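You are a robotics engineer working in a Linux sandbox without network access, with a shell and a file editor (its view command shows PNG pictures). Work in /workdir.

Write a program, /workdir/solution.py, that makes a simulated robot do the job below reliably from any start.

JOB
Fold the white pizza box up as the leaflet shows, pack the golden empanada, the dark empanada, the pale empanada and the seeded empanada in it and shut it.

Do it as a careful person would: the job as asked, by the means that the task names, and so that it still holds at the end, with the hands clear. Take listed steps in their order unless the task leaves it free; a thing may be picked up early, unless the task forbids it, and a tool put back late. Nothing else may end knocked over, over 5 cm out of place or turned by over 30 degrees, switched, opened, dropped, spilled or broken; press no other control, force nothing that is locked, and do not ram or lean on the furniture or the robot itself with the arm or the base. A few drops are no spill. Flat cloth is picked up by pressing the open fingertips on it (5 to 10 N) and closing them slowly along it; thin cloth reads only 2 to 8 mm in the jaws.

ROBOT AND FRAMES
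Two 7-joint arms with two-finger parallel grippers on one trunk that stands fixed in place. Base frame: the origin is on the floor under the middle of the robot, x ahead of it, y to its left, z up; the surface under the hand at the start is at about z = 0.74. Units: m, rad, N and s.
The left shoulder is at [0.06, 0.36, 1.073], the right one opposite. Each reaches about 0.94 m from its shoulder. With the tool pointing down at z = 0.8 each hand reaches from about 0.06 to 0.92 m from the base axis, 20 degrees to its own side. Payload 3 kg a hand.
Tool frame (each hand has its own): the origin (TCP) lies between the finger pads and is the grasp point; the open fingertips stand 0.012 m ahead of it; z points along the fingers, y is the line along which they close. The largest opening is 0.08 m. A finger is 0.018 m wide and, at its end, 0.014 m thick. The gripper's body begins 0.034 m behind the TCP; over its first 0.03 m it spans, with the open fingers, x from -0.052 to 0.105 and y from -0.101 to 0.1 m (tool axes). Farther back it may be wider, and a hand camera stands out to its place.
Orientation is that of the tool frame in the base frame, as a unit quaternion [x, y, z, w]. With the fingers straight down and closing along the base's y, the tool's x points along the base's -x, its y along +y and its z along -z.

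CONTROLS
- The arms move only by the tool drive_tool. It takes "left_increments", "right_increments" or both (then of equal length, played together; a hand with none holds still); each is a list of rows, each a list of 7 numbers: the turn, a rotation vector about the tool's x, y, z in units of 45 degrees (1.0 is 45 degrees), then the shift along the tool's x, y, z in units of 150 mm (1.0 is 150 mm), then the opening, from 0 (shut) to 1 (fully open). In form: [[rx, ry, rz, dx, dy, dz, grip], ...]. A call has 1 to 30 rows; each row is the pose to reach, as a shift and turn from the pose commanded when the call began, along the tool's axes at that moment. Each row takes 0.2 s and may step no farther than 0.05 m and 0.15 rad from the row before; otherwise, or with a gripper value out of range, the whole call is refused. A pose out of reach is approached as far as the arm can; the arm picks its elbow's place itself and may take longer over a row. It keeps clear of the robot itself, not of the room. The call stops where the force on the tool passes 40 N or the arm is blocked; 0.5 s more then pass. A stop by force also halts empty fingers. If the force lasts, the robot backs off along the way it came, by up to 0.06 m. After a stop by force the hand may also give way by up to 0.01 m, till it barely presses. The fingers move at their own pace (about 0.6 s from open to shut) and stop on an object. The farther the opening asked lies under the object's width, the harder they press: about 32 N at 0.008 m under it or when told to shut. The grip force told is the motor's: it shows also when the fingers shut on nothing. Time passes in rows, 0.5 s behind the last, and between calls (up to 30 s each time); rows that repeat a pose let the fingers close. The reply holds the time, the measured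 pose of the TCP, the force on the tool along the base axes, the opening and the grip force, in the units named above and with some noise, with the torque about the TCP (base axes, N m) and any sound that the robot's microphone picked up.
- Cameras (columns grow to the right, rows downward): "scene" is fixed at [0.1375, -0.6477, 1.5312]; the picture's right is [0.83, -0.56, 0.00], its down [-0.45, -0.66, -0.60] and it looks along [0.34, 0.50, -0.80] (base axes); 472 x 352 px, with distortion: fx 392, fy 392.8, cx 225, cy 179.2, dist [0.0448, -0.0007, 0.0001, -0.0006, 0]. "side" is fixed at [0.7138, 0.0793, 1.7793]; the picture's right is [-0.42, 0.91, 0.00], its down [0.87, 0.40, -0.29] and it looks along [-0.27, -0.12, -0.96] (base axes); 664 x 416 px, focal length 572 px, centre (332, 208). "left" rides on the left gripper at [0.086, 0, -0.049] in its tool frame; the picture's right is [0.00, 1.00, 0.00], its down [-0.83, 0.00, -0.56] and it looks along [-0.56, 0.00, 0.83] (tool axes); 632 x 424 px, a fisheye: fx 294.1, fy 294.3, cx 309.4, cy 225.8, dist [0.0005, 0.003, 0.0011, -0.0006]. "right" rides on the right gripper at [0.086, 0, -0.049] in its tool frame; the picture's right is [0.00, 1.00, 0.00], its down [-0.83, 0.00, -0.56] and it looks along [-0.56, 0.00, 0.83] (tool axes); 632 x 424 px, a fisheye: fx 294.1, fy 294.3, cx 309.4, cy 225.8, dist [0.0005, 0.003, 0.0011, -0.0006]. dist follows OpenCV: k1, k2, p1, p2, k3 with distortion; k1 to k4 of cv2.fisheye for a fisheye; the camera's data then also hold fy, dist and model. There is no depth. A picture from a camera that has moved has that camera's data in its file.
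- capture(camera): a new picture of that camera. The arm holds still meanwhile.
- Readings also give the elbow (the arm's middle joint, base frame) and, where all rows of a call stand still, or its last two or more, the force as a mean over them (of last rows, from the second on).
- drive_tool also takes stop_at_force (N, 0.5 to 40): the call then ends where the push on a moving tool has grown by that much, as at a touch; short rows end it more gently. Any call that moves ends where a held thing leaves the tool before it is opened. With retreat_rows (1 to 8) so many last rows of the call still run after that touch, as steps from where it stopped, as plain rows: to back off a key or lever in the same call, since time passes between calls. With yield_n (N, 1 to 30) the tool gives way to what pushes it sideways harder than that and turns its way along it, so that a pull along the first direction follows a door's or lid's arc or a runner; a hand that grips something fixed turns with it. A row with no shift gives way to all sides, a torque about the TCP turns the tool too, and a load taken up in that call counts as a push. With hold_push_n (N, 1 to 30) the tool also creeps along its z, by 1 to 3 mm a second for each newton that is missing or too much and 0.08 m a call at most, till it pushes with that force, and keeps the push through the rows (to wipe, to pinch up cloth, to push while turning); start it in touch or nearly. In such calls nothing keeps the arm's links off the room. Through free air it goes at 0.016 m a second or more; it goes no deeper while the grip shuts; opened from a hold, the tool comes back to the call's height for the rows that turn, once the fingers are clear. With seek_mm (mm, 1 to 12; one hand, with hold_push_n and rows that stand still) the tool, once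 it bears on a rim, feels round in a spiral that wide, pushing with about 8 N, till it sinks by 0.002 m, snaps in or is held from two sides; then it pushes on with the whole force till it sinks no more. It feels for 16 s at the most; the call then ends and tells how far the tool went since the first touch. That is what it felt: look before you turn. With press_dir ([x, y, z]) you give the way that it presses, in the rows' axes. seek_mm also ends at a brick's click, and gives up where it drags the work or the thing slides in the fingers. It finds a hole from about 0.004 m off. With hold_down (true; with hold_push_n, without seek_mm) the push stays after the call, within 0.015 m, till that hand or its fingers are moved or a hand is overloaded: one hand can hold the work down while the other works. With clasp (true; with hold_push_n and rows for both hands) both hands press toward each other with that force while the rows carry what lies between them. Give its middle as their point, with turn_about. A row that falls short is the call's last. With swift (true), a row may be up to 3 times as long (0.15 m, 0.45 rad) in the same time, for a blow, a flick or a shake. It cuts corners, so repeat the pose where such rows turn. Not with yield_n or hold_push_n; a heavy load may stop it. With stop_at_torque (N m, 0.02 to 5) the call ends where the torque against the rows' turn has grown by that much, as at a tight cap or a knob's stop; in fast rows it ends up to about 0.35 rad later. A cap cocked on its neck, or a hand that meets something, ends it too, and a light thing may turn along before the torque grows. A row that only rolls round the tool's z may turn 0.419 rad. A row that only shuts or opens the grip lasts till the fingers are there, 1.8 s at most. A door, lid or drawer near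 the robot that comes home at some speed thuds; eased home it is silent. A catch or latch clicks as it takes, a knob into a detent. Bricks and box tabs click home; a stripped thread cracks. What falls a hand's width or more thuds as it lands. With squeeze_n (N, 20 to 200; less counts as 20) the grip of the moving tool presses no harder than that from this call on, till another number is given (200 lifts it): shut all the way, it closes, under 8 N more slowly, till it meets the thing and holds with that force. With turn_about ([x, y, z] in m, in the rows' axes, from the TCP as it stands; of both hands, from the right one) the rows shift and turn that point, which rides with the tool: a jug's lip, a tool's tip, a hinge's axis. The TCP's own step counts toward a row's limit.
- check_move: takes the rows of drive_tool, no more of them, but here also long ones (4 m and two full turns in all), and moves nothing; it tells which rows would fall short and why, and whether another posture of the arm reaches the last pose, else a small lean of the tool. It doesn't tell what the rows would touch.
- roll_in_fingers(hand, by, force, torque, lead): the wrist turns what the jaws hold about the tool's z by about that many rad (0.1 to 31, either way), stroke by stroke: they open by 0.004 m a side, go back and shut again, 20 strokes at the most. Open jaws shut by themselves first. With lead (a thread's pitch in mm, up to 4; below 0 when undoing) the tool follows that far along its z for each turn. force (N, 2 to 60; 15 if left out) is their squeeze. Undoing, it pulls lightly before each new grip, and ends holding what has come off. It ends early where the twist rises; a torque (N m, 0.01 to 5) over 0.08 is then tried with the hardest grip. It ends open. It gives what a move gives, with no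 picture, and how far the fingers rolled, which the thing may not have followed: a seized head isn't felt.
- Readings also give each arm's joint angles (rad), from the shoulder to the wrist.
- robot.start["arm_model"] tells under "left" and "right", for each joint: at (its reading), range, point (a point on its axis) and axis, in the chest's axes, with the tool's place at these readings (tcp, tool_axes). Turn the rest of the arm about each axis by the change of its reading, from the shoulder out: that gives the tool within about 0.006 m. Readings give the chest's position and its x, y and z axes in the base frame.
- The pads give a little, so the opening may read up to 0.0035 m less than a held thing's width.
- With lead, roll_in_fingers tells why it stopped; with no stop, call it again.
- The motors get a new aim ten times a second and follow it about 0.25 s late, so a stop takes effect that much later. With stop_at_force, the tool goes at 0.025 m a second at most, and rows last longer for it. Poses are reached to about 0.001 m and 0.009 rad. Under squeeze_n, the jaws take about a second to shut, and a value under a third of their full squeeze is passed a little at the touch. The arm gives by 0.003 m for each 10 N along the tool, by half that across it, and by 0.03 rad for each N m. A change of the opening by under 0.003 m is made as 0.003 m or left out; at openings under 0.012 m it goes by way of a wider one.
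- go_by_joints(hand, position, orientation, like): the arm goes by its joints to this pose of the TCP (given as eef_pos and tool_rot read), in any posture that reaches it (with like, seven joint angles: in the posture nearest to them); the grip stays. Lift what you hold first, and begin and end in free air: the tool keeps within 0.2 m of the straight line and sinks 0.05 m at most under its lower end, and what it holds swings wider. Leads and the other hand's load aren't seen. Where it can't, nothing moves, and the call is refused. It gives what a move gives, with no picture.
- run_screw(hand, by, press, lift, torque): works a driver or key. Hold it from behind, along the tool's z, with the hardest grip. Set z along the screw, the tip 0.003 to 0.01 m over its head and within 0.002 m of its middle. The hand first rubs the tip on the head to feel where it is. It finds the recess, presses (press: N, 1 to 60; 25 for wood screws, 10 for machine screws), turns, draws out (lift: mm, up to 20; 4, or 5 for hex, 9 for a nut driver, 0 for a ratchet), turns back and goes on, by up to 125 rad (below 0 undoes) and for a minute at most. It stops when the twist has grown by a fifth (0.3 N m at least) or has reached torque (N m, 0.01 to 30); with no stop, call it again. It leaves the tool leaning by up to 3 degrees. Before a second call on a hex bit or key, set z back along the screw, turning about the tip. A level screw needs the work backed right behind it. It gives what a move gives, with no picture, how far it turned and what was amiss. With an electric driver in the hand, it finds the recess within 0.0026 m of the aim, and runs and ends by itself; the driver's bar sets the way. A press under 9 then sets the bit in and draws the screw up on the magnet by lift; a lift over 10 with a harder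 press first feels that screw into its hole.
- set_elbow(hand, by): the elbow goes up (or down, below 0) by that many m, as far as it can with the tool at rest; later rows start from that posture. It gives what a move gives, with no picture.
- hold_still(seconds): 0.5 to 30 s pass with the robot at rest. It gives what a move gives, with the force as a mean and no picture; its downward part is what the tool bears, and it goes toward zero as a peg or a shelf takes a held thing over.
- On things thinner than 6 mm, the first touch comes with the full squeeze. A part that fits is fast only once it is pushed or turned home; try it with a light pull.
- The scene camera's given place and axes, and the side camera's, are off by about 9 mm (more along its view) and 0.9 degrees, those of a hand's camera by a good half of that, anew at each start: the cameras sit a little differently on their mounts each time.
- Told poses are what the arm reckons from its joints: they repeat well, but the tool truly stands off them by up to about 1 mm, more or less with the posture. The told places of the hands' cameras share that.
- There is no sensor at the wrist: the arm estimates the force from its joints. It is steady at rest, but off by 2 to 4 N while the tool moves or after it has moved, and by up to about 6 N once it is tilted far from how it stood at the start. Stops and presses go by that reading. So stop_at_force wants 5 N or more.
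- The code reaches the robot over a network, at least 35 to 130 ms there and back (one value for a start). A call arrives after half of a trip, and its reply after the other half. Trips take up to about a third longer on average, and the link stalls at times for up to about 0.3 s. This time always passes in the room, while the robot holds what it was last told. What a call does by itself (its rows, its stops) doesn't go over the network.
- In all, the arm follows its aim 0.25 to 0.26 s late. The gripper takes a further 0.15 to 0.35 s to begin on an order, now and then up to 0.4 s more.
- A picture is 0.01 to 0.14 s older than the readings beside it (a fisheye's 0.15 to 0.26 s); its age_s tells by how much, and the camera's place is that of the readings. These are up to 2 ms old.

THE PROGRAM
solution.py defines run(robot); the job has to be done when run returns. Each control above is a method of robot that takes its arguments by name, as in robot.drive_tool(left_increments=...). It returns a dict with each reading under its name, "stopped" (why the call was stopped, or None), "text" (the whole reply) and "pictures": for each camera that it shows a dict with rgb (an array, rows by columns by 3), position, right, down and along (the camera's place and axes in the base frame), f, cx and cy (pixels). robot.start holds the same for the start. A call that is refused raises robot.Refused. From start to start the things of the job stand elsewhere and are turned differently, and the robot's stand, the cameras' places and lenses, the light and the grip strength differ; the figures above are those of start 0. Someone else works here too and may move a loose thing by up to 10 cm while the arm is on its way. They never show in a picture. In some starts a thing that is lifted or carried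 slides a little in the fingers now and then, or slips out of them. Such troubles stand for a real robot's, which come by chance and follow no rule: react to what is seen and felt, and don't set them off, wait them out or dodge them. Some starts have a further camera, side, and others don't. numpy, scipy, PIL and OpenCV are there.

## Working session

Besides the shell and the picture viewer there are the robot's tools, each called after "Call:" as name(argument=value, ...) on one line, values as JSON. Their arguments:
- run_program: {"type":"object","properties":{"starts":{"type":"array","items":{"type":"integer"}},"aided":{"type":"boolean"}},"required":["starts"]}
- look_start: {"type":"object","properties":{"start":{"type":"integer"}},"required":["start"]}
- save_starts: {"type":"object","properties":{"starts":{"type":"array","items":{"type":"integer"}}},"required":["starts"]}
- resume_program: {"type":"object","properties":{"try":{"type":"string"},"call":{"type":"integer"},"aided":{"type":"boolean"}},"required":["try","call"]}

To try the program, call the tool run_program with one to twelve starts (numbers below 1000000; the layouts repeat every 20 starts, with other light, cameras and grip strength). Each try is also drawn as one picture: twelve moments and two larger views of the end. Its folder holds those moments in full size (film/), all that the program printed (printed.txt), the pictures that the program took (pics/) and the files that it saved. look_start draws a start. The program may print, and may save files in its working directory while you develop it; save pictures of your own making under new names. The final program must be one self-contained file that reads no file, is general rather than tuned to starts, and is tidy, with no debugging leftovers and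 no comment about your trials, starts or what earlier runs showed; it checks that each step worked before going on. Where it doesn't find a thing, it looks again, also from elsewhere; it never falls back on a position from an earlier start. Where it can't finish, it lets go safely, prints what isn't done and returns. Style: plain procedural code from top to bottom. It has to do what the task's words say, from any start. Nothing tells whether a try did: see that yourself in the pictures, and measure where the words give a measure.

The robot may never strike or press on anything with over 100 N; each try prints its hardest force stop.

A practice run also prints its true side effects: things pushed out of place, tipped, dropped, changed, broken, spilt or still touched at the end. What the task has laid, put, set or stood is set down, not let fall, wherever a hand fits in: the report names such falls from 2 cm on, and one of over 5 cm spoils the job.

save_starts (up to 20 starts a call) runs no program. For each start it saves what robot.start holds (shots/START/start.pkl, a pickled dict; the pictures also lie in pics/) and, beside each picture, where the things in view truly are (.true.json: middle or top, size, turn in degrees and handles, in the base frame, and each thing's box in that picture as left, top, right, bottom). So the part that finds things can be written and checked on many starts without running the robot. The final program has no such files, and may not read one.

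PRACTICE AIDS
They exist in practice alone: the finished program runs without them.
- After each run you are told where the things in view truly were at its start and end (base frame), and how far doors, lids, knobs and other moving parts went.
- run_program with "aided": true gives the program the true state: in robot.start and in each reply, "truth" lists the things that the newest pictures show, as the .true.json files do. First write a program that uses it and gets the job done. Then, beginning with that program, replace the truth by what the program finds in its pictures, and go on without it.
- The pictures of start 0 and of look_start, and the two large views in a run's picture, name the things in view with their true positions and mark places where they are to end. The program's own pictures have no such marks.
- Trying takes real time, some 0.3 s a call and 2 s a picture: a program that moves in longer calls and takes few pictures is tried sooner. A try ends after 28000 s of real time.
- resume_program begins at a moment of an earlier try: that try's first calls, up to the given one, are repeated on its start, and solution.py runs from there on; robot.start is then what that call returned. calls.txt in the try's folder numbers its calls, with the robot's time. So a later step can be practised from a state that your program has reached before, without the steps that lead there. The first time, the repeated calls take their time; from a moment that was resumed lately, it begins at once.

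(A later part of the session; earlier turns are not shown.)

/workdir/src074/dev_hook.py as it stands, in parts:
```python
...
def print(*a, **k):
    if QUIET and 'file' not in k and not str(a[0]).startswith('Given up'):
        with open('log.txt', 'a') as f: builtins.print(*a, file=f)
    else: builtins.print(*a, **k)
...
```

```bash
cd /workdir && cat src/f_look.py src/g_fold.py
```

```text
# ---------------------------------------------------------------- looking

WORK_AREA = (0.3, -0.5), (0.75, 0.15)
LOOK_OVER = {'front': -0.03, 'near wing': 0.16, 'far wing': 0.16, 'flap': 0.24}
WALL_STANDS = [(wall, ear, ear) for wall in range(0, 115, 3) for ear in (0, -7, -14, -21)]
FRONT_STANDS = [(front, *curl) for front in range(0, 93, 3)
                for curl in ((0, 0), (10, 10), (25, 25), (40, 45), (55, 60), (70, 80), (96, 63), (78, 101))]
LID_STANDS = [(back, 0) for back in range(0, 93, 2)] + [(back, lid) for back in range(34, 91, 4) for lid in range(2, 93, 3)]
SURVEY = {'right': (((0.44, -0.22), 0.42, 180, -22), ((0.45, -0.22), 0.42, 180, 0), ((0.46, -0.42), 0.33, 180, -22),
                    ((0.48, -0.22), 0.33, 270, -15), ((0.48, -0.18), 0.33, 100, -15), ((0.46, 0.02), 0.33, 180, -22)),
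          'left': (((0.50, 0.22), 0.42, 180, -22), ((0.46, -0.10), 0.40, 180, -22),
                   ((0.48, -0.10), 0.33, 80, -15), ((0.44, -0.22), 0.33, 225, -10))}


def ceiling():
    """How high the fingertips have to be to pass over the box."""
    return max(0.12, card_points()[:, 2].max() + 0.075)


def view_from(hand, place, height, yaw=180, pitch=-22):
    with suppress(Trouble):
        fly(hand, viewpoint(place, height, yaw, pitch), ceiling())
    return snap(hand)


def survey():
    """Find the table's edge, the leaflet, the board and the flat blank, and measure on it how the cameras sit."""
    for _ in range(3):
        views = {}
        for hand, places in SURVEY.items():
            park(other(hand), 0.26)
            views[hand] = [view_from(hand, *place) for place in places]
        park('left', 0.26)
        S.mount = {hand: np.zeros(6) for hand in HANDS}
        cut = EDGES.panels == EDGES.beyond
        _, S.box = max((search(view, EDGES.middles[cut] + Z * CARD / 2, EDGES.outs[cut], *WORK_AREA, range(0, 360, 2))
                        for view in (views['right'][0], views['left'][1])), key=lambda hit: hit[0])
        if fit_box(views['right'] + views['left'], (12, 8, 5, 3, 3), mounts=HANDS) > 0.8:
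            break
    else:
        raise Trouble('the flat box is not to be found')
    S.table_edge = find_table_edge(views['right'][0])
    _, S.leaflet = max(map(find_leaflet, (views['right'][1], views['left'][1])), key=lambda hit: hit[0])
    _, S.board = max(map(find_board, views['left'][:2]), key=lambda hit: hit[0])


def choose_angles(views, names, choices, span):
    """Set these creases to the choice that the pictures bear out best."""
    def merit(choice):
        return sum((support(view, {**S.angles, **dict(zip(names, choice))}, span) - 0.4).sum() for view in views)

    S.angles.update(zip(names, max(choices, key=merit)))


def hanging_on(name):
    """A panel and all that hang on it."""
    return [name] + [panel for child in PANELS if PANELS[child].parent == name for panel in hanging_on(child)] if name else []


def measure(views, loose):
    """Fit the box's place and creases to the pictures; the loose panel may stand anyhow. Returns the share that fits."""
    moving = hanging_on(loose)
    fit_box(views, (12, 8, 5), without=moving)
    if loose == 'back':
        moving = ['back', 'lid']
        choose_angles(views, moving, LID_STANDS, 5)
        choose_angles(views, moving, [(back, lid) for back in S.angles['back'] + np.arange(-4, 4.1)
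                                      for lid in S.angles['lid'] + np.arange(-4, 4.1) if back + lid < 183], 2)
    else:
        if len(moving) > 1:
            choose_angles(views, moving, FRONT_STANDS if loose == 'front' else WALL_STANDS, 3)
        for name in moving:
            choose_angles(views, [name], np.arange(-30 if 'ear' in name else 0, 115, 1.5)[:, None], 1)
    return fit_box(views, (4, 3, 2), [name for name in PANELS if name in moving or S.angles[name] and name not in S.fast])


def seek_box(view, loose):
    """Search the whole picture for the box as it is folded now."""
    seen = edges_seen(view, S.angles, hanging_on(loose))
    level = np.abs(seen.halves[:, 2]) < 0.002
    away = np.where(seen.outs[:, 2:] > 0.7, seen.points - to_box(view.position), seen.outs)
    outs = np.cross(seen.halves, Z)
    outs *= np.sign((outs * away).sum(1))[:, None]
    S.box = search(view, seen.points[level], outs[level], *WORK_AREA, S.box[2] + np.arange(-70, 71, 2))[1]


def look(loose=None, hand='right'):
    """Measure from above where the box lies and how its creases stand; if it is not where it should be, seek it."""
    for again in range(6):
        box, angles = S.box.copy(), dict(S.angles)
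        over = to_base(Y * (LOOK_OVER.get(loose, 0.06) if hand == 'right' else 0))
        height, yaw = max(0.32 + 0.02 * again, ceiling() + 0.12), 90 + (S.box[2] + 90) % 180
        views = [view_from(hand, over, height, yaw)]
        if loose:
            views.append(view_from(hand, over + turn(Z, yaw) @ (0.14, -0.06, 0), height, yaw, -5))
        if measure(views, loose) > 0.7 - 0.02 * again:
            return views[0]
        S.box, S.angles = box, angles
        seek_box(view_from(hand, (0.48, -0.15), 0.5) if again % 2 else views[0], loose)
    raise Trouble('the box is not to be found')


def check_box(hand):
    """See from close by that the box has not moved, unless a look from above has just found it there again."""
    box, views = S.box.copy(), [snap(hand)]
    if len(edges_seen(views[0], S.angles).points) < 20:
        views.append(snap(other(hand)))
    before = np.concatenate([support(view, S.angles, 3) for view in views]).mean()
    after = fit_box(views, (8, 5, 3))
    shift, S.box = np.linalg.norm((S.box - box)[:2]), box
    if (before < 0.45 or shift > 0.006 and after > before + 0.1) and np.linalg.norm(box[:2] - S.doubted) > 0.003:
        S.doubted = box[:2]
        raise Trouble('the box has moved')


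def attempt(action, loose=None):
    """Try an action, take the hands away and see what has come of it."""
    try:
        action()
    except Trouble as trouble:
        print(trouble)
    let_go()
    look(loose)


def bring_to(stage):
    """Slide the box to where the arms can do that step."""
    for _ in range(9):
        goal = place_for(stage)
        if goal is None:
            return
        attempt(lambda: slide(way_to(goal)))
    raise Trouble(f'the box does not get to its place for the {stage}')


# ---------------------------------------------------------------- holding and sliding the box

def hover(hand, point, rotation, contact=(0, 0, TIP), opening=0):
    fly(hand, on_box((point[0], point[1], max(point[2] + 0.02, 0.075)), rotation, contact, opening), ceiling())


def come_down(hand, point, rotation, contact=(0, 0, TIP)):
    move(hand, on_box(point, rotation, contact), stop_at_force=10)


def press(hand, point, rotation, contact, newtons):
    """Come down on the card and press on it with about that force."""
    come_down(hand, point + Z * 0.005, rotation, contact)
    free = force(hand)[2]
    move(hand, shifted(hand, -Z * (0.005 + 0.7 * newtons / STIFFNESS)), step=0.003)
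    for _ in range(4):
        lack = newtons - (force(hand)[2] - free)
        if lack < max(0.15 * newtons, 1.5):
            return
        move(hand, shifted(hand, -Z * min(lack / STIFFNESS, 0.004)))
    raise Trouble(f'the {hand} hand feels no card under it')


def holding(hand, point, yaw, pitch, newtons, opening=0):
    """How a hand that leans out of the other's way holds the box down."""
    return SimpleNamespace(hand=hand, point=np.array(point), rotation=posture(yaw, pitch), newtons=newtons,
                           contact=np.array([HALF_FINGER * np.sign(pitch), 0, TIP]), opening=opening)


def ease(hand):
    """Let a hand that holds the box down press less hard."""
    move(hand, shifted(hand, Z * np.clip((force(hand)[2] - 17) / STIFFNESS, 0, 0.004)))


def other(hand):
    return HANDS[hand == 'left']


def take_places(holder, point, rotation, contact=(0, 0, TIP), opening=0):
    """One hand holds the box down; the other waits over a point and sees that the box is where it was."""
    for hand in ('right', 'left'):
        if hand == holder.hand:
            hover(hand, holder.point, holder.rotation, holder.contact, holder.opening)
        else:
            hover(hand, point, rotation, contact, opening)
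    press(holder.hand, holder.point, holder.rotation, holder.contact, holder.newtons)
    check_box(other(holder.hand))


def let_go():
    """Both hands come away from the box. The left one parks, and the right one too if its shoulder has wound up."""
    for hand in HANDS:
        width = S.reply[hand + '_width']
        if 0.002 < width and (width < 0.012 or S.aim[hand][2] < width - 0.0015):
            drive({hand: [(None, None, width + 0.016)]})
    for hand in sorted(HANDS, key=lambda hand: -tool(hand)[0][2]):
        rise(hand, ceiling())
    park('left', ceiling())
    first, _, third = S.reply['right_joint angles'][:3]
    if abs(first - third) > 2:
        park('right', ceiling())


def take_wall(way):
    """Grip the near wall: with the right hand, unless that would come too close to its shoulder. Returns the hand."""
    crease, lean = PANELS['near wall'].crease, turn(Y, 90 - S.angles['near wall'])
    room = min(np.linalg.norm(place[:2] + (turn(Z, place[2]) @ crease)[:2] - SHOULDER['right']) for place in way)
    hand, yaw = ('right', 90) if room > 0.32 else ('left', -90)
    if hand == 'left':
        park('right', ceiling())
    handle = crease + lean @ Z * 0.032, lean @ posture(yaw)
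    hover(hand, *handle, opening=0.04)
    check_box(hand)
    come_down(hand, *handle)
    grip(hand, 0)
    if S.reply[hand + '_width'] < 0.0015:
        raise Trouble('the fingers missed the wall')
    move(hand, shifted(hand, Z * 0.001))
    return hand


def slide(way):
    """Slide the box along a way, or its first part: by a wall if one stands, else with both hands pressed on it."""
    way = way[np.abs(way[:, 2] - way[0, 2]) < 55]
    if S.angles['near wall'] > 60:
        hands = [take_wall(way)]
    else:
        hands, twist = HANDS, 180 - (way[0, 2] + way[-1, 2]) / 2
        left, right = (turn(Z, twist) @ (s * 0.045, -s * 0.118, CARD) for s in (1, -1))
        take_places(holding('left', left, twist, 0, 6), right, posture(twist))
        press('right', right, posture(twist), Z * TIP, 6)
    grips = {hand: (to_box(S.aim[hand][0]), box_axes().T @ S.aim[hand][1]) for hand in hands}
    paths = {hand: [] for hand in hands}
    for S.box in way[1:]:
        for hand in hands:
            paths[hand].append(on_box(*grips[hand], contact=(0, 0, 0)))
    if drive(paths, step=0.003 if hands == HANDS else 0.012):
        raise Trouble('the box does not slide')


# ---------------------------------------------------------------- folding

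FOLDS = {
    'near wall': (0, -90, holding('right', (-0.055, 0, CARD), 0, -40, 26)),
    'far wall': (0, 90, holding('left', (0.038, 0, CARD), 0, 20, 26)),
    'near wing': (0.215, -90, holding('right', (-0.05, 0.215, CARD), 0, -40, 26)),
    'far wing': (0.215, 90, holding('left', (0.038, 0.215, CARD), 0, 20, 26)),
    'flap': (0, 0, holding('left', (0, 0.185, CARD), -90, 22, 26))}
FRONT_HOME = {'front': 90, 'top': 81, 'inner': 98, 'near wall': 90, 'far wall': 90, 'near front ear': 90, 'far front ear': 90}


def lift_edge(hand, crease, out, length, rotation, contact, newtons, angle):
    """Press a finger's back against the edge of a lying panel, slide it down to the table, and take the edge up
    along its arc. Returns the crease as felt."""
    def spot(beyond, height):
        return on_box(crease + out * (length + beyond) + Z * height, rotation, contact)

    rotation = rotation @ turn(X, 2 * np.sign(contact[1]))
    press(hand, crease + out * (length - 0.012) + Z * CARD, rotation, contact, 8)
    top = tool_point(hand, contact)[2]
    move(hand, spot(-0.012, top + 0.004), spot(0.006, top + 0.004), spot(0.006, top - 0.002), step=0.006)
    for _ in range(3):
        miss = top - 0.002 - tool_point(hand, contact)[2]
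        if abs(miss) < 0.0003:
            break
        move(hand, shifted(hand, Z * miss))
    free = force(hand) @ out
    if drive({hand: [shifted(hand, -out * 0.012)], other(hand): [shifted(other(hand), out * 0.003)]}, step=0.004):
        raise Trouble('the finger is stopped short of the edge')
    for _ in range(4):
        push = force(hand) @ out - free
        if push > newtons - 1.5:
            break
        move(hand, shifted(hand, -out * min(0.004, (newtons - push) / 1200)))
    else:
        raise Trouble('the finger finds no edge')
    felt = tool_point(hand, contact) * [1, 1, 0] - out * length
    radius = length - (to_box(tool(hand)[0]) - to_box(S.aim[hand][0])) @ out
    arc = [shifted(hand, radius * (out * (np.cos(a) - 1) + Z * np.sin(a))) for a in np.radians(np.arange(0, angle + 1, 5))]
    move(hand, shifted(hand, Z * (top - CARD - tool_point(hand, contact)[2] - push / STIFFNESS)), step=0.003)
    move(hand, *arc)
    return felt


def fold_up(name, angle):
    """Fold a wall, a wing or the flap over to that angle and hold it there, so that it springs back upright."""
    place, yaw, holder = FOLDS[name]
    hand, panel, rotation, rest = other(holder.hand), PANELS[name], posture(yaw), S.angles[name]
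    out, crease = panel.out, panel.crease * [1, 1, 0] + Y * place
    length = ((panel.outline - panel.crease) @ out).max()
    back = np.array([0, FINGER, TIP])

    def on_face(degrees, opening=None):
        """The fingertip on the panel's outer face. Past upright the fingers open, which keeps the hands apart."""
        radius, (sine, cosine) = length - 0.011, (np.sin(np.radians(degrees)), np.cos(np.radians(degrees)))
        opening = opening or min(OPEN, max(0, -2.4 * radius * cosine))
        point = crease + out * (radius * cosine + CARD / 2 * sine) + Z * (radius * sine + CARD / 2 * (1 - cosine))
        return on_box(point, rotation, back + Y * opening / 2, opening)

    def on_edge(degrees, beyond):
        sine, cosine = np.sin(np.radians(degrees)), np.cos(np.radians(degrees))
        return crease + out * (length * cosine + beyond) + Z * max(length * sine - 0.008, 0.002)

    if rest < 6:
        take_places(holder, crease + out * (length - 0.012), rotation, back)
        crease = lift_edge(hand, crease, out, length, rotation, back, 12, 65)
    else:
        take_places(holder, on_edge(min(rest, 90), 0.012), rotation, back)
        come_down(hand, on_edge(min(rest, 90), 0.012), rotation, back)
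        move(hand, *(on_box(on_edge(degrees, -0.002), rotation, back) for degrees in np.arange(min(rest, 65), 66, 5)))
    move(hand, *map(on_face, np.repeat((85, *np.linspace(99, angle, 7)), 2)), step=0.006)
    wait(8)
    move(hand, *(on_face(degrees, S.aim[hand][2]) for degrees in np.arange(angle - 10, 0.6 * angle - 18, -10)))
    S.angles[name] = SPRING_BACK * angle


def fold_ear(name, angle):
    """Take an ear by its faces and turn it about its crease; hold it there, so that it springs back square."""
    side, end, _ = name.split()
    s, e = SIDES[side], ENDS[end]
    holder = (holding('right', (0, 0.135, CARD), -90, -40, 20, OPEN) if end == 'front' else
              holding('left', (0, -0.135, CARD), -90, 25, 20, OPEN))
    hand, rest = other(holder.hand), S.angles[name]
    yaw = -90 if end == 'front' or side == 'near' else 90

    def on_ear(degrees):
        """The pads on the ear. As it turns they lean its wall inward, which the turning would else drag out."""
        lean = turn(Y, s * (90 - np.interp(degrees, (rest + 10, 90, 140), (S.angles[side + ' wall'], 92, 97))))
        swing = lean @ turn(Z, s * e * degrees)
        crease = PANELS[side + ' wall'].crease + Y * e * 0.088 + lean @ Z * 0.027
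        return crease + swing @ Y * e * 0.044, swing @ posture(yaw)

    take_places(holder, *on_ear(rest), opening=0.04)
    come_down(hand, *on_ear(rest))
    grip(hand, 0.005)
    move(hand, *(on_box(*on_ear(degrees)) for degrees in np.linspace(rest, angle, 24)[1:]))
    wait(8)
    S.angles[name] = SPRING_BACK * angle
    move(hand, *(on_box(*on_ear(degrees)) for degrees in np.linspace(angle, 0.6 * angle - 5, 10)[1:]))
    grip(hand, 0.02)


def over_front(y, z, roll, opening, touch):
    """The left hand across the front wall, with its inner finger's back or pad, or its outer finger's pad, at a point."""
    offset = {'back': -opening / 2 - FINGER, 'pad': -opening / 2, 'outer pad': opening / 2}[touch]
    return on_box((0, y, z), posture(0, 0, roll), (0, offset, TIP), opening)


def raise_front():
    """Stand the front wall up by its free end, and bend its top and the inner wall over."""
    crease, length, back = PANELS['front'].crease * [1, 1, 0], 0.106, np.array([0, -FINGER, TIP])
    if S.angles['front'] < 12:
        crease = lift_edge('left', crease, -Y, length, posture(), back, 8, 70)
        wait(3)
        move('left', *(on_box(crease + (length + 0.004) * turn(X, -degrees) @ -Y + Z * 0.0015, posture(), back)
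                       for degrees in (60, 50)))
        move('left', shifted('left', Z * 0.04))
    ease('right')
    arc = []
    for degrees in (27, 35, 45, 55, 65, 75, 82, 88, 91):
        sine, cosine, overlap = np.sin(np.radians(degrees)), np.cos(np.radians(degrees)), 0.017 - degrees * 8e-5
        arc.append(over_front(-0.0916 - length * cosine - CARD / 2 * sine - overlap * 0.17 * (degrees < 80),
                              CARD / 2 + length * sine - overlap, 10, 0.045, 'back'))
    reach('left', over_front(-0.205, 0.13, 10, 0.045, 'back'))
    move('left', over_front(-0.2, 0.035, 10, 0.045, 'back'), stop_at_force=10)
    move('left', *arc, step=0.008)
    wait(6)
    for pose in ((-0.087, 0.095, 20), (-0.076, 0.092, 30), (-0.068, 0.085, 35)):
        move('left', over_front(*pose, 0.045, 'back'), step=0.008)
    for pose in ((-0.077, 0.071, 35), (-0.076, 0.064, 30), (-0.075, 0.057, 20)):
        move('left', over_front(*pose, 0.045, 'pad'), step=0.008)


def push_front_up():
    """Stand the front wall up again where its top and the inner wall are bent over already."""
    def on_wall(degrees, beyond=0):
        return over_front(*(PANELS['front'].crease + turn(X, -degrees) @ (0, -0.04, -CARD / 2) - Y * beyond)[1:],
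                          35, 0.045, 'outer pad')

    rest = S.angles['front'] - 5
    reach('left', (on_wall(rest, 0.012)[0] + Z * 0.1, *on_wall(rest)[1:]))
    move('left', on_wall(rest, 0.012), stop_at_force=10)
    move('left', *map(on_wall, np.linspace(rest, 88, 6)), step=0.008)
    move('left', over_front(-0.094, 0.036, 20, 0.03, 'outer pad'), step=0.008)


def fold_front():
    """Raise the front wall, roll its top and the inner wall over the ears, and rock the tabs into their slots."""
    holder = holding('right', (0, 0.086, CARD), -90, -50, 24 if S.angles['front'] < 12 else 16, 0.032)
    take_places(holder, np.array((0, -0.1856, 0)), posture(), (0, -FINGER, TIP))
    if S.angles['front'] < 84:
        push_front_up() if S.angles['top'] + S.angles['inner'] > 75 else raise_front()
        S.angles.update(front=50, top=50, inner=60)
        for pose in ((-0.074, 0.05, 10, 0.036), (-0.073, 0.04, 0, 0.03), (-0.073, 0.028, 0, 0.03), (-0.073, 0.016, 0, 0.024)):
            move('left', over_front(*pose, 'pad'), step=0.008)
    else:
        reach('left', over_front(-0.103, 0.08, 0, 0.03, 'outer pad'))
        move('left', over_front(-0.103, 0.016, 0, 0.03, 'outer pad'), stop_at_force=10)
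    move('right', shifted('right', Z * 0.014), shifted('right', (0, 0.035, 0.014)))
    press('right', holder.point + Y * 0.035, holder.rotation, holder.contact, 12)
    move('left', over_front(-0.094, 0.015, 0, 0.016, 'outer pad'), step=0.008)
    closed = 0
    for _ in range(9):
        for roll in (6, 0, -4, -8, 0):
            move('left', (*over_front(-0.0933, 0.0155, roll, S.reply['left_width'], 'outer pad')[:2], 0), step=0.004)
        closed += S.reply['left_width'] < 0.0102
        if S.clicks >= 2 or closed > 2:
            break
    if not closed and S.clicks < 2:
        raise Trouble('the inner wall does not go home')
    move('left', over_front(-0.103, 0.017, 0, 0.03, 'outer pad'))
    S.angles.update(FRONT_HOME)
    for place, newtons in ((0, 12), (0.055, 22), (-0.055, 22), (0, 30)):
        rise('left', 0.07)
        reach('left', on_box((place, -0.088, 0.07), posture(), opening=0))
        press('left', np.array((place, -0.088, WALL_TOP)), posture(), Z * TIP, newtons)
        wait(1)
        if S.clicks >= 2:
            return
```

```bash
cd /workdir && cat src/h_lid.py src/z_run.py; ls runs | tail -40; grep -n -i "stop" runs/076_start114/printed.txt; cat runs/076_start114/printed.txt | head -30
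```

```text
# ---------------------------------------------------------------- the lid

def lift_lid():
    """Take the lid by a wing and lift it, so that it stays far enough off the table for a finger."""
    def on_wing(degrees):
        return PANELS['back'].crease + turn(X, degrees) @ (-0.097, 0.168, 0.034), posture(90, -0.45 * degrees), (0, 0, 0)

    rest = S.angles['back'] + S.angles['lid']
    take_places(holding('left', (0, -0.09, WALL_TOP), -90, 20, 18), on_wing(rest)[0] + Z * 0.03, *on_wing(rest)[1:], 0.032)
    come_down('right', *on_wing(rest))
    grip('right', 0)
    if S.reply['right_width'] < 0.0015:
        raise Trouble('the fingers missed the wing')
    move('right', *(on_box(*on_wing(degrees)) for degrees in np.linspace(rest, 64, 16)[1:]))
    wait(6)
    S.angles.update(back=19, lid=0)
    move('right', *(on_box(*on_wing(degrees)) for degrees in np.linspace(64, 38, 6)[1:]))
    grip('right', 0.032)
    move('right', shifted('right', (0, -0.03, 0.05)))


def on_lid(degrees):
    """The right hand's open fingers against the lid's outside, once back wall and lid have turned that far in all."""
    lean = np.interp(degrees, (0, 90, 160, 180), (32, 32, 30, 20))
    crease = PANELS['back'].crease + turn(X, min(degrees, 90)) @ Y * 0.0509
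    if degrees < 90 - lean:
        radius, contact = 0.1745, (-HALF_FINGER, 0, -0.006)
    else:
        radius, contact = np.interp(degrees, (100, 135), (0.1565, 0.128)), (-HALF_FINGER, 0, TIP)
    if degrees > 180 - lean:
        radius, contact = radius - 2 * HALF_FINGER, (HALF_FINGER, 0, TIP)
    return crease + turn(X, degrees) @ (0, radius, -CARD / 2), posture(90, lean), contact


def sweep(first, last, **options):
    count = int(abs(last - first) / 4) + 2
    move('right', *(on_box(*on_lid(degrees)) for degrees in np.linspace(first, last, count)), **options)


def get_under_lid(pitch):
    """Hold the box by its front wall and bring the right fingers under the lid's end. Returns where the sweep begins."""
    first = max(S.angles['back'] + S.angles['lid'] - 10, 9)
    point, rotation, contact = on_lid(first)
    outside = np.array((0, 0.36, point[2]))
    take_places(holding('left', (0, -0.09, WALL_TOP), -90, pitch, 13), outside, rotation, contact, OPEN)
    come_down('right', outside, rotation, contact)
    return first


def raise_back():
    """Stand the back wall up with the lid; let go, it sinks back part of the way."""
    first = get_under_lid(20)
    S.angles.update(back=70, lid=0)
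    sweep(first, 92)
    wait(3)
    sweep(92, 22)
    S.angles.update(back=40, lid=0)
    move('right', shifted('right', Y * 0.05))


def tuck_in():
    """Turn the lid over and guide its flap in behind the front wall."""
    def guide(y, z):
        return on_box((0, y, z), posture(-90, 42), (-HALF_FINGER, 0, TIP))

    first = get_under_lid(42)
    S.angles.update(back=70, lid=20)
    sweep(first, 144)
    move('left', shifted('left', (0, -0.005, 0.01)), guide(-0.108, 0.086))
    sweep(144, 160)
    move('left', guide(-0.074, 0.086), step=0.006)
    together = np.linspace(0, 1, 5)[1:]
    if drive({'left': [guide(-0.074 - 0.001 * share, 0.086 - 0.014 * share) for share in together],
              'right': [on_box(*on_lid(160 + 7.5 * share)) for share in together]}):
        raise Trouble('the flap does not go in')
    move('left', guide(-0.115, 0.074), guide(-0.16, 0.14))


def shut_lid():
    """Tuck the flap in, unless it is in already, and press the lid down."""
    if lid_angle() < 168:
        tuck_in()
    else:
        fly('right', on_box(*on_lid(160), OPEN), ceiling())
    sweep(167.5, 180, stop_at_force=15)
    free = force('right')[2]
    for degrees in (181.5, 183, 184.5):
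        if force('right')[2] - free < 8:
            move('right', on_box(*on_lid(degrees)))
    wait(8)
    move('right', shifted('right', Z * 0.03), step=0.006)


# ---------------------------------------------------------------- the job

def work(stage, panel, action, done):
    """Do a step at its place, and again till the picture shows that it has worked."""
    for _ in range(6):
        if done():
            return
        bring_to(stage)
        attempt(action, panel)
    if not done():
        raise Trouble(f'the {panel} does not stay as it should')


def crease(name, stage, fold, least, aim):
    """Overfold a panel by as much as it springs back, and by more if it then still stands short."""
    def action():
        angle = min(held[-1] * aim / S.angles[name] if S.angles[name] > 0.45 * held[-1] else aim / SPRING_BACK, 172)
        fold(name, angle)
        held.append(angle)

    held = [np.inf]
    work(stage, name, action, lambda: S.angles[name] >= least)


def lid_angle():
    return S.angles['back'] + S.angles['lid']


def do_job(to_do):
    survey()
    look()
    for side in SIDES:
        crease(side + ' wall', side + ' wall', fold_up, 83, 88)
    to_do.remove('side walls')
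    for side in SIDES:
        for end in ENDS:
            crease(f'{side} {end} ear', side + ' ears', fold_ear, 78, 83 if end == 'front' else 85)
    to_do.remove('ears')
    work('front', 'front', fold_front, lambda: S.clicks >= 2 and S.angles['front'] > 85)
    S.fast = FRONT_HOME
    S.angles.update(FRONT_HOME)
    to_do.remove('front wall')
    for side in SIDES:
        crease(side + ' wing', side + ' wing', fold_up, 87.5, 89)
    crease('flap', 'lid', fold_up, 65, 71)
    to_do.remove('wings and flap')
    work('lid', 'back', lift_lid, lambda: lid_angle() > 15)
    work('lid', 'back', raise_back, lambda: S.angles['back'] > 28)
    to_do.remove('back wall')
    pack()
    to_do.remove('packing')
    work('lid', 'back', shut_lid, lambda: lid_angle() > 178.5)
    to_do.remove('shutting the lid')


def run(robot):
    S.robot, S.reply, S.clicks = robot, robot.start, 0
    S.box, S.doubted = np.array([0.5, -0.2, 180.0]), np.zeros(2)
    S.angles, S.fast = dict.fromkeys(PANELS, 0.0), {}
    S.aim = {hand: (*tool(hand), OPEN) for hand in HANDS}
    to_do = ['side walls', 'ears', 'front wall', 'wings and flap', 'back wall', 'packing', 'shutting the lid']
    try:
        do_job(to_do)
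    except (Trouble, robot.Refused) as trouble:
        print(f'Given up, as {trouble}. Not done: {", ".join(to_do)}.')
        with suppress(Trouble, robot.Refused):
            let_go()
074_start54
074_start55
074_start56
075_start100
075_start101
075_start102
075_start103
075_start104
075_start105
075_start106
075_start107
075_start108
075_start109
075_start110
075_start111
076_start112
076_start113
076_start114
076_start115
076_start116
076_start117
076_start118
076_start119
076_start125
076_start129
076_start132
076_start137
077_start119
078_start119
078_start14
078_start26
078_start31
078_start36
078_start37
078_start42
078_start43
078_start45
078_start48
078_start53
078_start54
1:a move of the left hand has stopped in row 23 (right hand): the force on the tool passed its limit at 40 N (the readings are from after the stop); the commanded pose is now the measured one
a move of the left hand has stopped in row 23 (right hand): the force on the tool passed its limit at 40 N (the readings are from after the stop); the commanded pose is now the measured one
the empanada is no longer there
```

```bash
cd /workdir && ls runs/076_start114 runs/076_start114/pics | head -80; grep -n -i "stop" runs/076_start114/calls.txt | head; head -5 runs/076_start114/calls.txt; wc -l runs/076_start114/calls.txt
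```

```text
runs/076_start114:
calls.txt
film
film.png
pics
printed.txt
solution.py

runs/076_start114/pics:
000_left.json
000_left.png
000_right.json
000_right.png
000_scene.json
000_scene.png
000_side.json
000_side.png
006_right.json
006_right.png
009_right.json
009_right.png
013_right.json
013_right.png
017_right.json
017_right.png
021_right.json
021_right.png
025_right.json
025_right.png
032_left.json
032_left.png
036_left.json
036_left.png
040_left.json
040_left.png
044_left.json
044_left.png
052_right.json
052_right.png
061_right.json
061_right.png
076_right.json
076_right.png
085_left.json
085_left.png
106_right.json
106_right.png
109_right.json
109_right.png
119_right.json
119_right.png
140_right.json
140_right.png
143_right.json
143_right.png
146_right.json
146_right.png
159_right.json
159_right.png
167_left.json
167_left.png
185_right.json
185_right.png
188_right.json
188_right.png
196_right.json
196_right.png
210_right.json
210_right.png
213_right.json
213_right.png
220_left.json
220_left.png
234_right.json
234_right.png
237_right.json
237_right.png
245_left.json
245_left.png
261_right.json
1 2.6 s drive_tool
2 3.6 s go_by_joints
3 5.4 s drive_tool
4 6.5 s hold_still
5 6.5 s capture
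666 runs/076_start114/calls.txt
```

```bash
cd /workdir && ls runs/076_start114/pics/*.png | sed 's/.*\///' | tr '\n' ' '; echo; sed -n 470,666p runs/076_start114/calls.txt | awk '{printf "%s:%s:%s ", $1,$2,substr($4,1,5)}'; ls runs/076_start114/film
```

```text
000_left.png 000_right.png 000_scene.png 000_side.png 006_right.png 009_right.png 013_right.png 017_right.png 021_right.png 025_right.png 032_left.png 036_left.png 040_left.png 044_left.png 052_right.png 061_right.png 076_right.png 085_left.png 106_right.png 109_right.png 119_right.png 140_right.png 143_right.png 146_right.png 159_right.png 167_left.png 185_right.png 188_right.png 196_right.png 210_right.png 213_right.png 220_left.png 234_right.png 237_right.png 245_left.png 261_right.png 265_right.png 272_right.png 286_right.png 290_right.png 293_right.png 304_right.png 312_left.png 371_right.png 374_right.png 377_right.png 391_right.png 398_left.png 418_right.png 421_right.png 429_right.png 431_left.png 450_right.png 454_right.png 457_right.png 468_right.png 476_right.png 478_left.png 496_right.png 499_right.png 507_right.png 521_right.png 524_right.png 532_right.png 534_left.png 548_right.png 551_right.png 557_left.png 560_left.png 563_left.png 566_left.png 585_left.png 589_left.png 592_left.png 595_left.png 599_left.png 602_left.png 605_left.png 608_left.png 628_left.png 631_left.png 634_left.png 637_left.png 656_left.png 659_left.png 663_left.png 666_left.png 685_left.png 688_left.png 697_right.png 700_left.png 721_right.png 724_right.png 
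470:908.0:drive 471:909.1:hold_ 472:909.2:captu 473:915.6:drive 474:919.4:drive 475:920.5:drive 476:921.7:drive 477:922.5:drive 478:923.6:hold_ 479:923.6:captu 480:924.7:hold_ 481:924.8:captu 482:926.9:drive 483:932.1:drive 484:935.6:hold_ 485:940.2:drive 486:941.1:drive 487:942.7:drive 488:944.5:drive 489:947.9:drive 490:948.7:go_by 491:952.9:drive 492:954.1:go_by 493:957.5:drive 494:958.6:hold_ 495:958.6:captu 496:961.2:drive 497:962.2:hold_ 498:962.3:captu 499:967.4:drive 500:968.2:go_by 501:971.5:drive 502:972.6:hold_ 503:972.7:captu 504:975.5:drive 505:976.6:hold_ 506:976.6:captu 507:982.5:drive 508:983.5:hold_ 509:983.6:captu 510:985.5:drive 511:986.6:hold_ 512:986.6:captu 513:987.6:drive 514:991.3:drive 515:992.1:drive 516:993.4:drive 517:995.0:drive 518:996.3:drive 519:997.5:drive 520:998.8:drive 521:1000.0:hold_ 522:1000.8:drive 523:1005.1:drive 524:1007.4:drive 525:1009.6:drive 526:1010.8:drive 527:1011.7:drive 528:1013.3:drive 529:1015.1:drive 530:1016.1:hold_ 531:1016.2:captu 532:1019.1:drive 533:1020.1:hold_ 534:1020.2:captu 535:1026.0:drive 536:1027.0:hold_ 537:1027.1:captu 538:1029.0:drive 539:1030.1:hold_ 540:1030.2:captu 541:1031.9:drive 542:1036.1:drive 543:1037.1:hold_ 544:1037.2:captu 545:1040.0:drive 546:1041.1:hold_ 547:1041.2:captu 548:1047.0:drive 549:1048.1:hold_ 550:1048.1:captu 551:1050.1:drive 552:1051.1:hold_ 553:1051.2:captu 554:1052.1:drive 555:1055.9:drive 556:1056.7:drive 557:1058.0:drive 558:1058.9:drive 559:1060.2:drive 560:1061.5:drive 561:1062.8:drive 562:1064.0:hold_ 563:1064.7:drive 564:1068.1:drive 565:1070.4:drive 566:1072.6:drive 567:1073.6:drive 568:1074.6:drive 569:1076.2:drive 570:1081.9:drive 571:1083.0:hold_ 572:1083.1:captu 573:1086.0:drive 574:1087.0:hold_ 575:1087.1:captu 576:1092.9:drive 577:1094.0:hold_ 578:1094.0:captu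 579:1096.0:drive 580:1097.0:hold_ 581:1097.1:captu 582:1098.0:drive 583:1101.8:drive 584:1102.6:drive 585:1103.9:drive 586:1105.0:drive 587:1106.3:drive 588:1107.6:drive 589:1108.6:drive 590:1109.8:hold_ 591:1110.5:drive 592:1114.7:drive 593:1116.7:drive 594:1118.9:drive 595:1119.9:drive 596:1121.0:drive 597:1122.5:drive 598:1124.3:drive 599:1125.4:hold_ 600:1125.4:captu 601:1128.3:drive 602:1129.4:hold_ 603:1129.4:captu 604:1135.3:drive 605:1136.3:hold_ 606:1136.4:captu 607:1138.3:drive 608:1139.4:hold_ 609:1139.5:captu 610:1140.5:drive 611:1144.3:drive 612:1145.1:drive 613:1146.4:drive 614:1147.4:drive 615:1148.7:drive 616:1149.9:drive 617:1151.2:drive 618:1152.4:hold_ 619:1153.2:drive 620:1156.5:drive 621:1158.5:drive 622:1160.7:drive 623:1161.9:drive 624:1163.0:drive 625:1164.6:drive 626:1170.4:drive 627:1171.4:hold_ 628:1171.5:captu 629:1174.4:drive 630:1175.5:hold_ 631:1175.5:captu 632:1179.3:drive 633:1181.4:go_by 634:1186.2:drive 635:1190.4:drive 636:1191.6:drive 637:1192.7:drive 638:1193.5:drive 639:1194.6:hold_ 640:1194.7:captu 641:1195.7:hold_ 642:1195.8:captu 643:1197.4:drive 644:1203.9:drive 645:1205.1:drive 646:1206.2:drive 647:1208.0:drive 648:1209.8:drive 649:1211.2:drive 650:1212.5:drive 651:1214.3:drive 652:1215.1:drive 653:1215.9:drive 654:1216.6:drive 655:1225.2:hold_ 656:1226.8:drive 657:1228.4:drive 658:1230.2:drive 659:1233.5:drive 660:1234.4:go_by 661:1238.6:drive 662:1239.7:hold_ 663:1239.7:captu 664:1241.5:drive 665:1242.6:hold_ 666:1242.7:captu 00_0s.png
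01_34s.png
02_78s.png
03_133s.png
04_195s.png
05_277s.png
06_400s.png
07_563s.png
08_740s.png
09_916s.png
10_1074s.png
11_1243s.png
```

View /workdir/runs/076_start114/film.png

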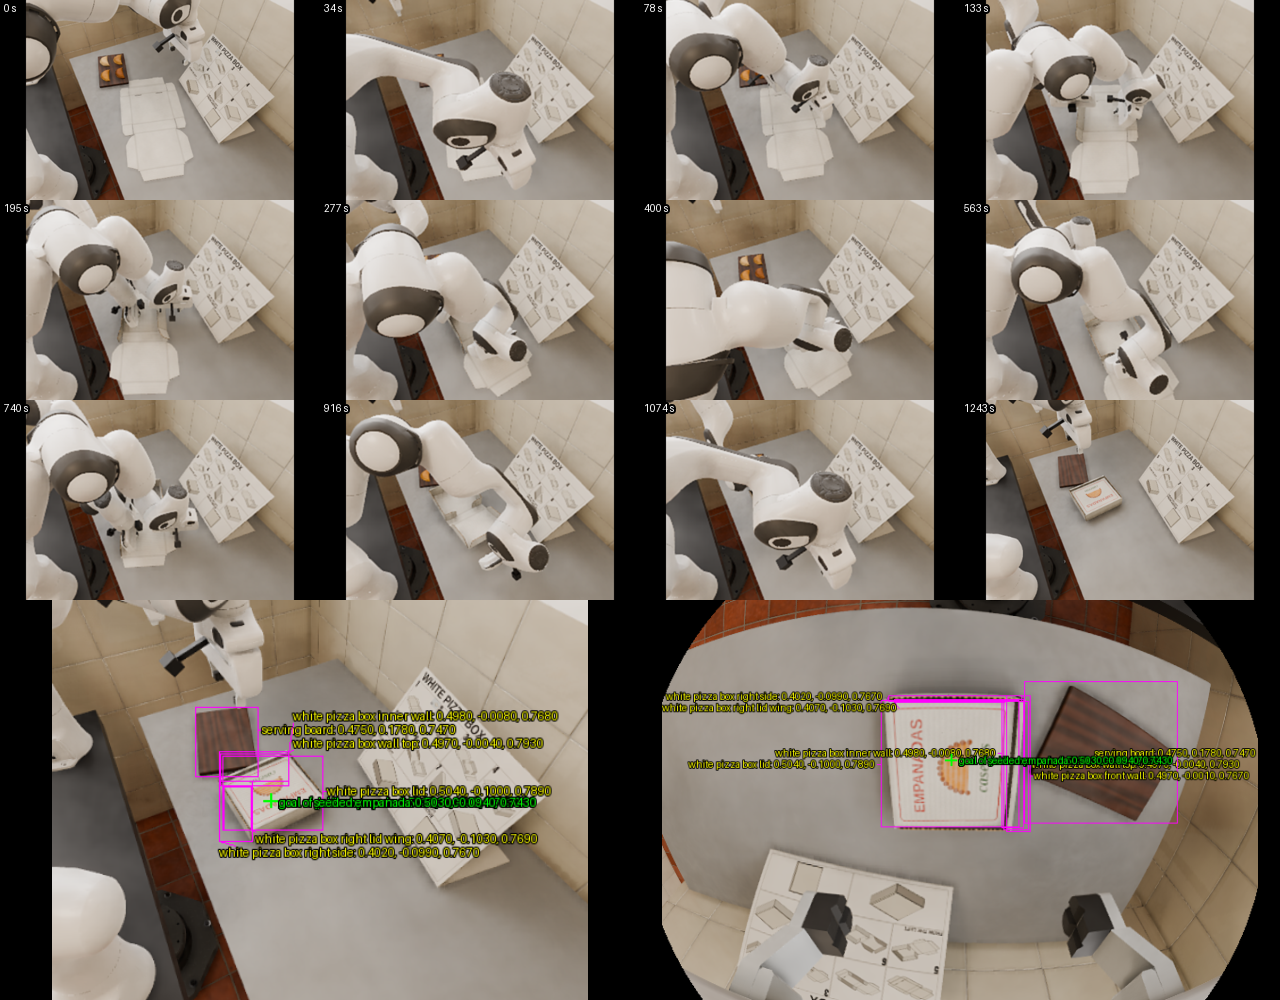

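```bash
cd /workdir && python3 - <<'E'
import re
L=[l.split() for l in open('runs/076_start114/calls.txt')]
t0=0;out=''
for l in L[40:470]:
    t=float(l[1]); n=l[3][0]
    if n=='c': out+=f' C{l[0]}\n'
    else: out+=f' {n}{t-t0:.1f}'
    t0=t
print(out)
E
```

```text
 C41
 d2.3 d3.5 d3.3 d1.2 d0.7 h1.1 C48
 d3.3 d1.2 d0.7 d6.6 d1.8 d1.2 d1.3 d3.4 g0.8 d1.8 h1.1 C60
 d2.2 d4.4 d3.2 d1.4 d0.8 h1.1 C67
 d3.3 d1.2 d0.8 d1.7 d1.2 d1.0 d3.4 d4.3 h8.6 d2.2 d1.2 d1.3 d4.2 g0.8 d1.8 h1.1 C84
 d1.8 h1.1 C87
 d4.9 d4.5 d3.3 d1.4 d0.7 d0.8 h1.1 C95
 d3.2 d1.2 d0.8 d1.8 d1.1 d1.4 d3.4 d4.4 h8.5 d2.2 d2.0 d1.3 d4.2 g0.9 d4.1 h1.1 C112
 d1.8 h1.1 C115
 d5.0 h1.1 C118
 d2.3 d1.4 d0.8 d2.2 d1.1 d1.2 d1.8 g0.8 d3.3 h1.1 C129
 d3.7 d4.3 d3.3 d1.4 d0.7 h1.1 C136
 d2.5 d1.2 d5.1 h8.6 d1.5 d1.9 d1.0 d2.0 d1.5 d6.5 g1.6 d3.4 h1.0 d0.8 h1.1 C152
 d1.7 h1.1 C155
 d4.7 d4.4 d3.3 d1.4 d0.7 h1.1 C162
 d2.4 d1.2 d5.2 h8.6 d2.5 d1.2 d1.2 d1.4 d4.2 g0.8 d1.7 h1.1 C175
 d1.8 h1.0 C178
 d4.7 d4.4 d3.3 d1.4 h1.0 C184
 d2.5 d1.2 d5.7 d1.2 d1.1 d1.4 d4.2 g1.9 d3.4 h1.1 d0.8 h1.0 C197
 d1.8 h1.1 C200
 d4.0 d4.4 d3.3 d1.4 d0.7 h1.1 C207
 d2.1 d1.6 d5.9 h8.6 d2.5 d1.2 d1.2 d1.4 d4.2 g0.8 d4.1 g2.4 d2.5 h1.1 C222
 d1.8 h1.0 C225
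 d4.8 d4.4 d3.2 d1.4 d0.8 h1.0 C232
 d2.7 d1.1 d5.2 h8.6 d2.4 d1.1 d2.0 d1.3 d4.2 g0.8 d1.8 h1.1 C245
 d1.8 h1.1 C248
 d4.9 h1.0 C251
 d2.3 d1.2 d0.7 d2.2 d1.0 d1.3 d1.8 g0.8 d3.4 h1.0 C262
 d3.7 d4.4 d3.2 d1.4 d0.8 h1.1 C269
 d3.3 d1.2 d0.7 d1.8 d0.8 d1.2 d0.9 d3.6 h3.6 d1.0 d1.5 d0.8 d1.7 d5.1 d4.8 h6.6 d1.1 d1.1 d1.1 d0.7 d0.8 d1.0 d1.5 d1.5 d0.9 d1.5 d2.6 d0.8 d1.2 d0.8 d1.5 d1.3 d1.2 d0.7 d0.8 d0.8 d0.8 d0.7 d0.8 d0.8 d0.8 d1.3 d0.9 d1.2 d1.0 d1.2 d0.7 d0.8 h1.6 d1.1 d1.4 d4.2 g1.1 d3.4 h1.0 C325
 d1.8 h1.1 C328
 d5.5 h1.1 C331
 d2.2 d1.2 d0.8 d5.4 d1.1 d1.3 d1.8 g0.8 d4.1 g2.1 d3.3 h1.1 C344
 d2.9 d4.5 d3.3 d1.4 d0.8 h1.0 C351
 d3.3 d1.1 d0.8 d1.8 d0.8 d0.8 d1.1 d1.0 d3.4 d3.9 h8.6 d2.2 d1.2 d1.3 d4.2 g0.8 d1.8 h1.1 C370
 d1.8 h1.1 C373
 d3.9 d5.2 d3.2 d1.4 d0.8 d0.8 h1.0 C381
 h1.1 C383
 d3.3 d1.2 d0.8 d1.7 d0.8 d1.2 d1.2 d3.4 d3.9 h8.6 d2.2 d1.9 d1.4 d5.0 g0.8 d4.2 h1.0 C401
 d1.8 h1.1 C404
 d4.0 h1.1 C407
 d2.2 d1.2 d0.8 d2.1 d1.2 d1.2 d1.8 g0.8 d3.3 h1.1 C418
 d3.6 d6.0 d3.2 d1.4 d0.8 d0.8 h1.0 C426
 h1.1 C428
 d3.3 d1.2 d0.8 d1.8 d1.1 d1.2 d3.4 d4.0 h8.5 d1.8 d1.9 d2.2 d5.0 g0.7 d2.6 h1.1 C445
 d2.6 h1.1 C448
 d3.9 d3.6 d1.2 d1.3 d0.8 h1.1 C455
 d2.6 d1.3 d3.6 h6.6 d1.6 d1.1 d1.8 d0.7 d1.4 d3.4 g0.9 d3.3 h1.1 C469
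 d1.7
```

```bash
cd /workdir && for s in 14 26 43; do echo == $s; grep -E "TRIAL|TROUBLE|SKIP|left the tool" runs/078_start$s/log.txt | awk '{ if ($0 ~ /TRIAL/) { n=split($0,a," g "); split(a[2],b," "); if (b[1]<0.8 || b[2]<0.8 || $0 ~ /slip \[ *-?[0-9]{2}/) print $1,$2,$3,a[2] } else if ($0 !~ /left the tool/) print substr($0,1,120) }' | head -30; done; cat src/dev_hook.py
```

```text
== 14
TRIAL 0 6 0.1 0.1 slip [ 1.  -0.9 33.9  0. ]
TRIAL 0 7 2.1 0.1 slip [-59.1  14.2  34.6   0. ]
TRIAL 1 2 0.1 0.0 slip [-0.3  1.2 35.   0. ]
TRIAL 2 9 0.2 0.1 slip [-7.4  2.7 33.9  0. ]
TROUBLE 2 10 a move of the left hand has stopped in row 4 (left hand): the force on the tool passed its limit at 42 N (t
SKIP 3 0
== 26
TRIAL 0 0 0.0 0.0 slip [ 0.7  0.2 33.5  0. ]
TRIAL 1 5 2.1 0.1 slip [-20.7 -65.   40.3  24. ]
SKIP 1 6
TRIAL 2 2 0.1 0.1 slip [ 5.  -2.  34.2  0. ]
TRIAL 3 8 2.1 0.1 slip [-39.1 -75.2  47.7   0. ]
SKIP 3 9
== 43
TRIAL 2 3 1.2 0.4 slip [ 0.2  0.1 -0.4  0. ]


# ================================================================ development only
import pickle, os, time, traceback
np.set_printoptions(precision=3, suppress=True, linewidth=200)
import builtins
QUIET = False
def print(*a, **k):
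    if QUIET and 'file' not in k and not str(a[0]).startswith('Given up'):
        with open('log.txt', 'a') as f: builtins.print(*a, file=f)
    else: builtins.print(*a, **k)
CALLS = []; DATA = []; TRACE = (); ONLY = (); STOP_AT = 0
NAMES = {'right side': 'near wall', 'left side': 'far wall', 'front wall': 'front', 'wall top': 'top', 'inner wall': 'inner',
         'back wall': 'back', 'lid': 'lid', 'lid flap': 'flap', 'right lid wing': 'near wing', 'left lid wing': 'far wing',
         'right front ear': 'near front ear', 'left front ear': 'far front ear', 'right back ear': 'near back ear', 'left back ear': 'far back ear'}
SHORT = dict(zip(NAMES.values(), 'nW fW F T I Bk Lid Fl nG fG nF fF nB fB'.split()))
def named(truth): return {t['name'].replace('white pizza box', '').strip() or 'box': t for t in truth or []}
def truebox(T):
    b = T['box']; a = np.radians(b['yaw']); c = np.array(b['centre'][:2])
    M = {'front wall': (0, -.0916), 'right side': (.1015, 0), 'left side': (-.1015, 0), 'back wall': (0, .0916)}
    A = np.array([(0, 0)] + [M[k] for k in M if k in T], float); Q = np.array([c] + [T[k]['pivot'][:2] for k in M if k in T]); A0 = A - A.mean(0); Q0 = Q - Q.mean(0)
    if len(A) >= 4: a = np.arctan2((A0[:, 0] * Q0[:, 1] - A0[:, 1] * Q0[:, 0]).sum(), (A0 * Q0).sum())
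    c = Q.mean(0) - turn(Z, np.degrees(a))[:2, :2] @ A.mean(0)
    return np.r_[c, np.degrees(a) % 360]
def trueangles(T): return {NAMES[k]: T[k]['now'] for k in NAMES if k in T}
def fmt(A): return ' '.join(f'{SHORT[k]}{A[k]:.0f}' for k in SHORT if k in A and abs(A[k]) > 0.9)
def snap(hand):
    wait(0.5); r = S.robot.capture(camera=hand); view = take_in(hand, r['pictures'][hand])
    view.T = named(r.get('truth')); view.pic = r['pictures'][hand]
    view.rec = dict(hand=hand, pic=view.pic, T=view.T, box=S.box.copy(), angles=dict(S.angles), call=S.robot.n, tag=traceback.extract_stack()[-2].name,
                    stack=[f.name for f in traceback.extract_stack()[-6:-1]], aim=dict(S.aim), mount=dict(getattr(S, 'mount', {})))
    DATA.append(view.rec); return view
class Counted:
    def __init__(s, robot): s.r = robot; s.n = 0; s.start = robot.start; s.Refused = robot.Refused
    def __getattr__(s, name):
        def call(**kw):
            s.n += 1; r = getattr(s.r, name)(**kw)
            extra = [l for l in r.get('text', '').split('\n') if not l.startswith(('time', 'left_', 'right_', 'chest', 'left joints', 'right joints', 'stops so far'))]
            if extra and name != 'capture': print(f'   !{s.n}', ' '.join(extra).replace('out of reach, approached as far as the arm can', 'OOR').replace('; the commanded pose is now the measured one', '')[:150], [f.name for f in traceback.extract_stack()[-6:-1] if f.name not in ('drive', 'move')])
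            if TRACE and name != 'capture' and any(f.name in TRACE for f in traceback.extract_stack()):
                T = named(r.get('truth')); b = truebox(T) if 'box' in T else None
                hs = ' '.join(f"{h[0].upper()}{np.round(to_box(np.array(r[h + '_eef_pos']) + Rotation.from_quat(r[h + '_tool_rot']).as_matrix()[:, 2] * TIP) * 1000, 1)}f{np.round(np.array(r[h + '_ft_force']) @ box_axes()).astype(int)}w{r[h + '_width'] * 1000:.0f}" for h in HANDS)
                A = trueangles(T); A = {k: v for k, v in A.items() if not ONLY or SHORT[k] in ONLY}
                print(f'  {s.n + S.offset}', fmt(A), '' if b is None else f'b{np.round(in_box(b)[:2] * 1000).astype(int)}{wrap(b[2] - S.box[2]):.0f}', hs.replace('  ', ' ').replace('[ ', '[').replace('  ', ' '))
            if name != 'capture':
                T = named(r.get('truth'))
                CALLS.append(dict(n=s.n + S.offset, name=name, r={k: v for k, v in r.items() if k not in ('pictures', 'truth', 'text')}, extra=extra, box=S.box.copy(), aim=dict(S.aim),
                                  stack=[f.name for f in traceback.extract_stack()[-9:-1]], T=T, kw=kw))
            if STOP_AT and s.n >= STOP_AT: raise SystemError('enough')
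            return r
        return call
def dump():
    pickle.dump(DATA, open('data.pkl', 'wb')); pickle.dump(CALLS, open('calls.pkl', 'wb'))
def checkpoint():
    st = {k: v for k, v in vars(S).items() if k not in ('robot', 'reply', 'fit')}
    pickle.dump(st, open(f'state_{S.robot.n + S.offset}.pkl', 'wb'))
def logged(f):
    def g(*a, **k):
        print(f'[{S.robot.n + S.offset}] {f.__name__}', *[np.round(x, 3) if not isinstance(x, str) else x for x in a if not isinstance(x, SimpleNamespace) and np.size(x) < 5], *([a[0][-1]] if f.__name__ == 'slide' else []))
        return f(*a, **k)
    return g
for _n in ('slide', 'fold_up', 'fold_ear', 'fold_front', 'lift_lid', 'raise_back', 'shut_lid', 'pick', 'put'): globals()[_n] = logged(globals()[_n])
_look = look
def look(*a):
    exp = S.box.copy(); n = len(DATA); view = _look(*a); T = view.T; d = in_box(exp); msg = ''
    if 'box' in T:
        e = in_box(truebox(T)); A = trueangles(T)
        msg = f"err {e[0]*1000:.1f} {e[1]*1000:.1f} {wrap(e[2]):.1f} " + ' '.join(f'{SHORT[k]}={A[k]:.0f}' for k in A if abs(A[k] - S.angles[k]) > 2.6)
    if len(DATA) > n + 1 + bool(a and a[0]): msg += f' PICS {len(DATA) - n}'
    print(f'  {S.robot.n + S.offset} look {np.round(S.box, 3)} exp {d[0]*1000:.0f} {d[1]*1000:.0f} {wrap(d[2]):.0f} sh{SH[-1]:.2f}', fmt(S.angles), msg); checkpoint(); return view
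_measure = measure; SH = []
def measure(views, loose):
    views[0].rec.update(loose=loose, fast=S.fast, n=len(views)); SH.append(_measure(views, loose)); views[0].T = {**views[-1].T, **views[0].T}; return SH[-1]
_fe = find_empanadas
def find_empanadas(view, *a):
    F = _fe(view, *a); view.rec['emp'] = a
    if view.rec['stack'][-2] != 'pick' and view.rec['stack'][-1] != 'pick': print('      emp', ' '.join(f'{kind_of(f)[:4]}{f.score:.2f}' + (str(np.round(in_box(f.place) * [1000, 1000, 1]).astype(int)) if ground(f.place) == CARD else '') for f in F))
    return F
_survey = survey
def survey():
    if RESUME:
        vars(S).update(pickle.load(open(RESUME, 'rb'))); S.angles = {k: S.angles.get(k, 0) for k in PANELS}; S.offset = int(RESUME.split('_')[-1][:-4]); return
    _survey(); print('survey', S.box, 'leaflet', S.leaflet, 'board', S.board, 'edge', S.table_edge)
    if 'box' in DATA[0]['T']: print('   true', truebox(DATA[0]['T']))
_run = run
def run(robot):
    S.offset = 0
    try: _run(Counted(robot))
    except SystemError: pass
    except Exception: traceback.print_exc(limit=-3, file=__import__('sys').stdout)
    finally: dump()
_work = work; SKIP = 0; STEP = [0]
def work(*a):
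    STEP[0] += 1
    if STEP[0] > SKIP: _work(*a)
    if STEP[0] == LAST: raise SystemError('last step')
LAST = 0
```

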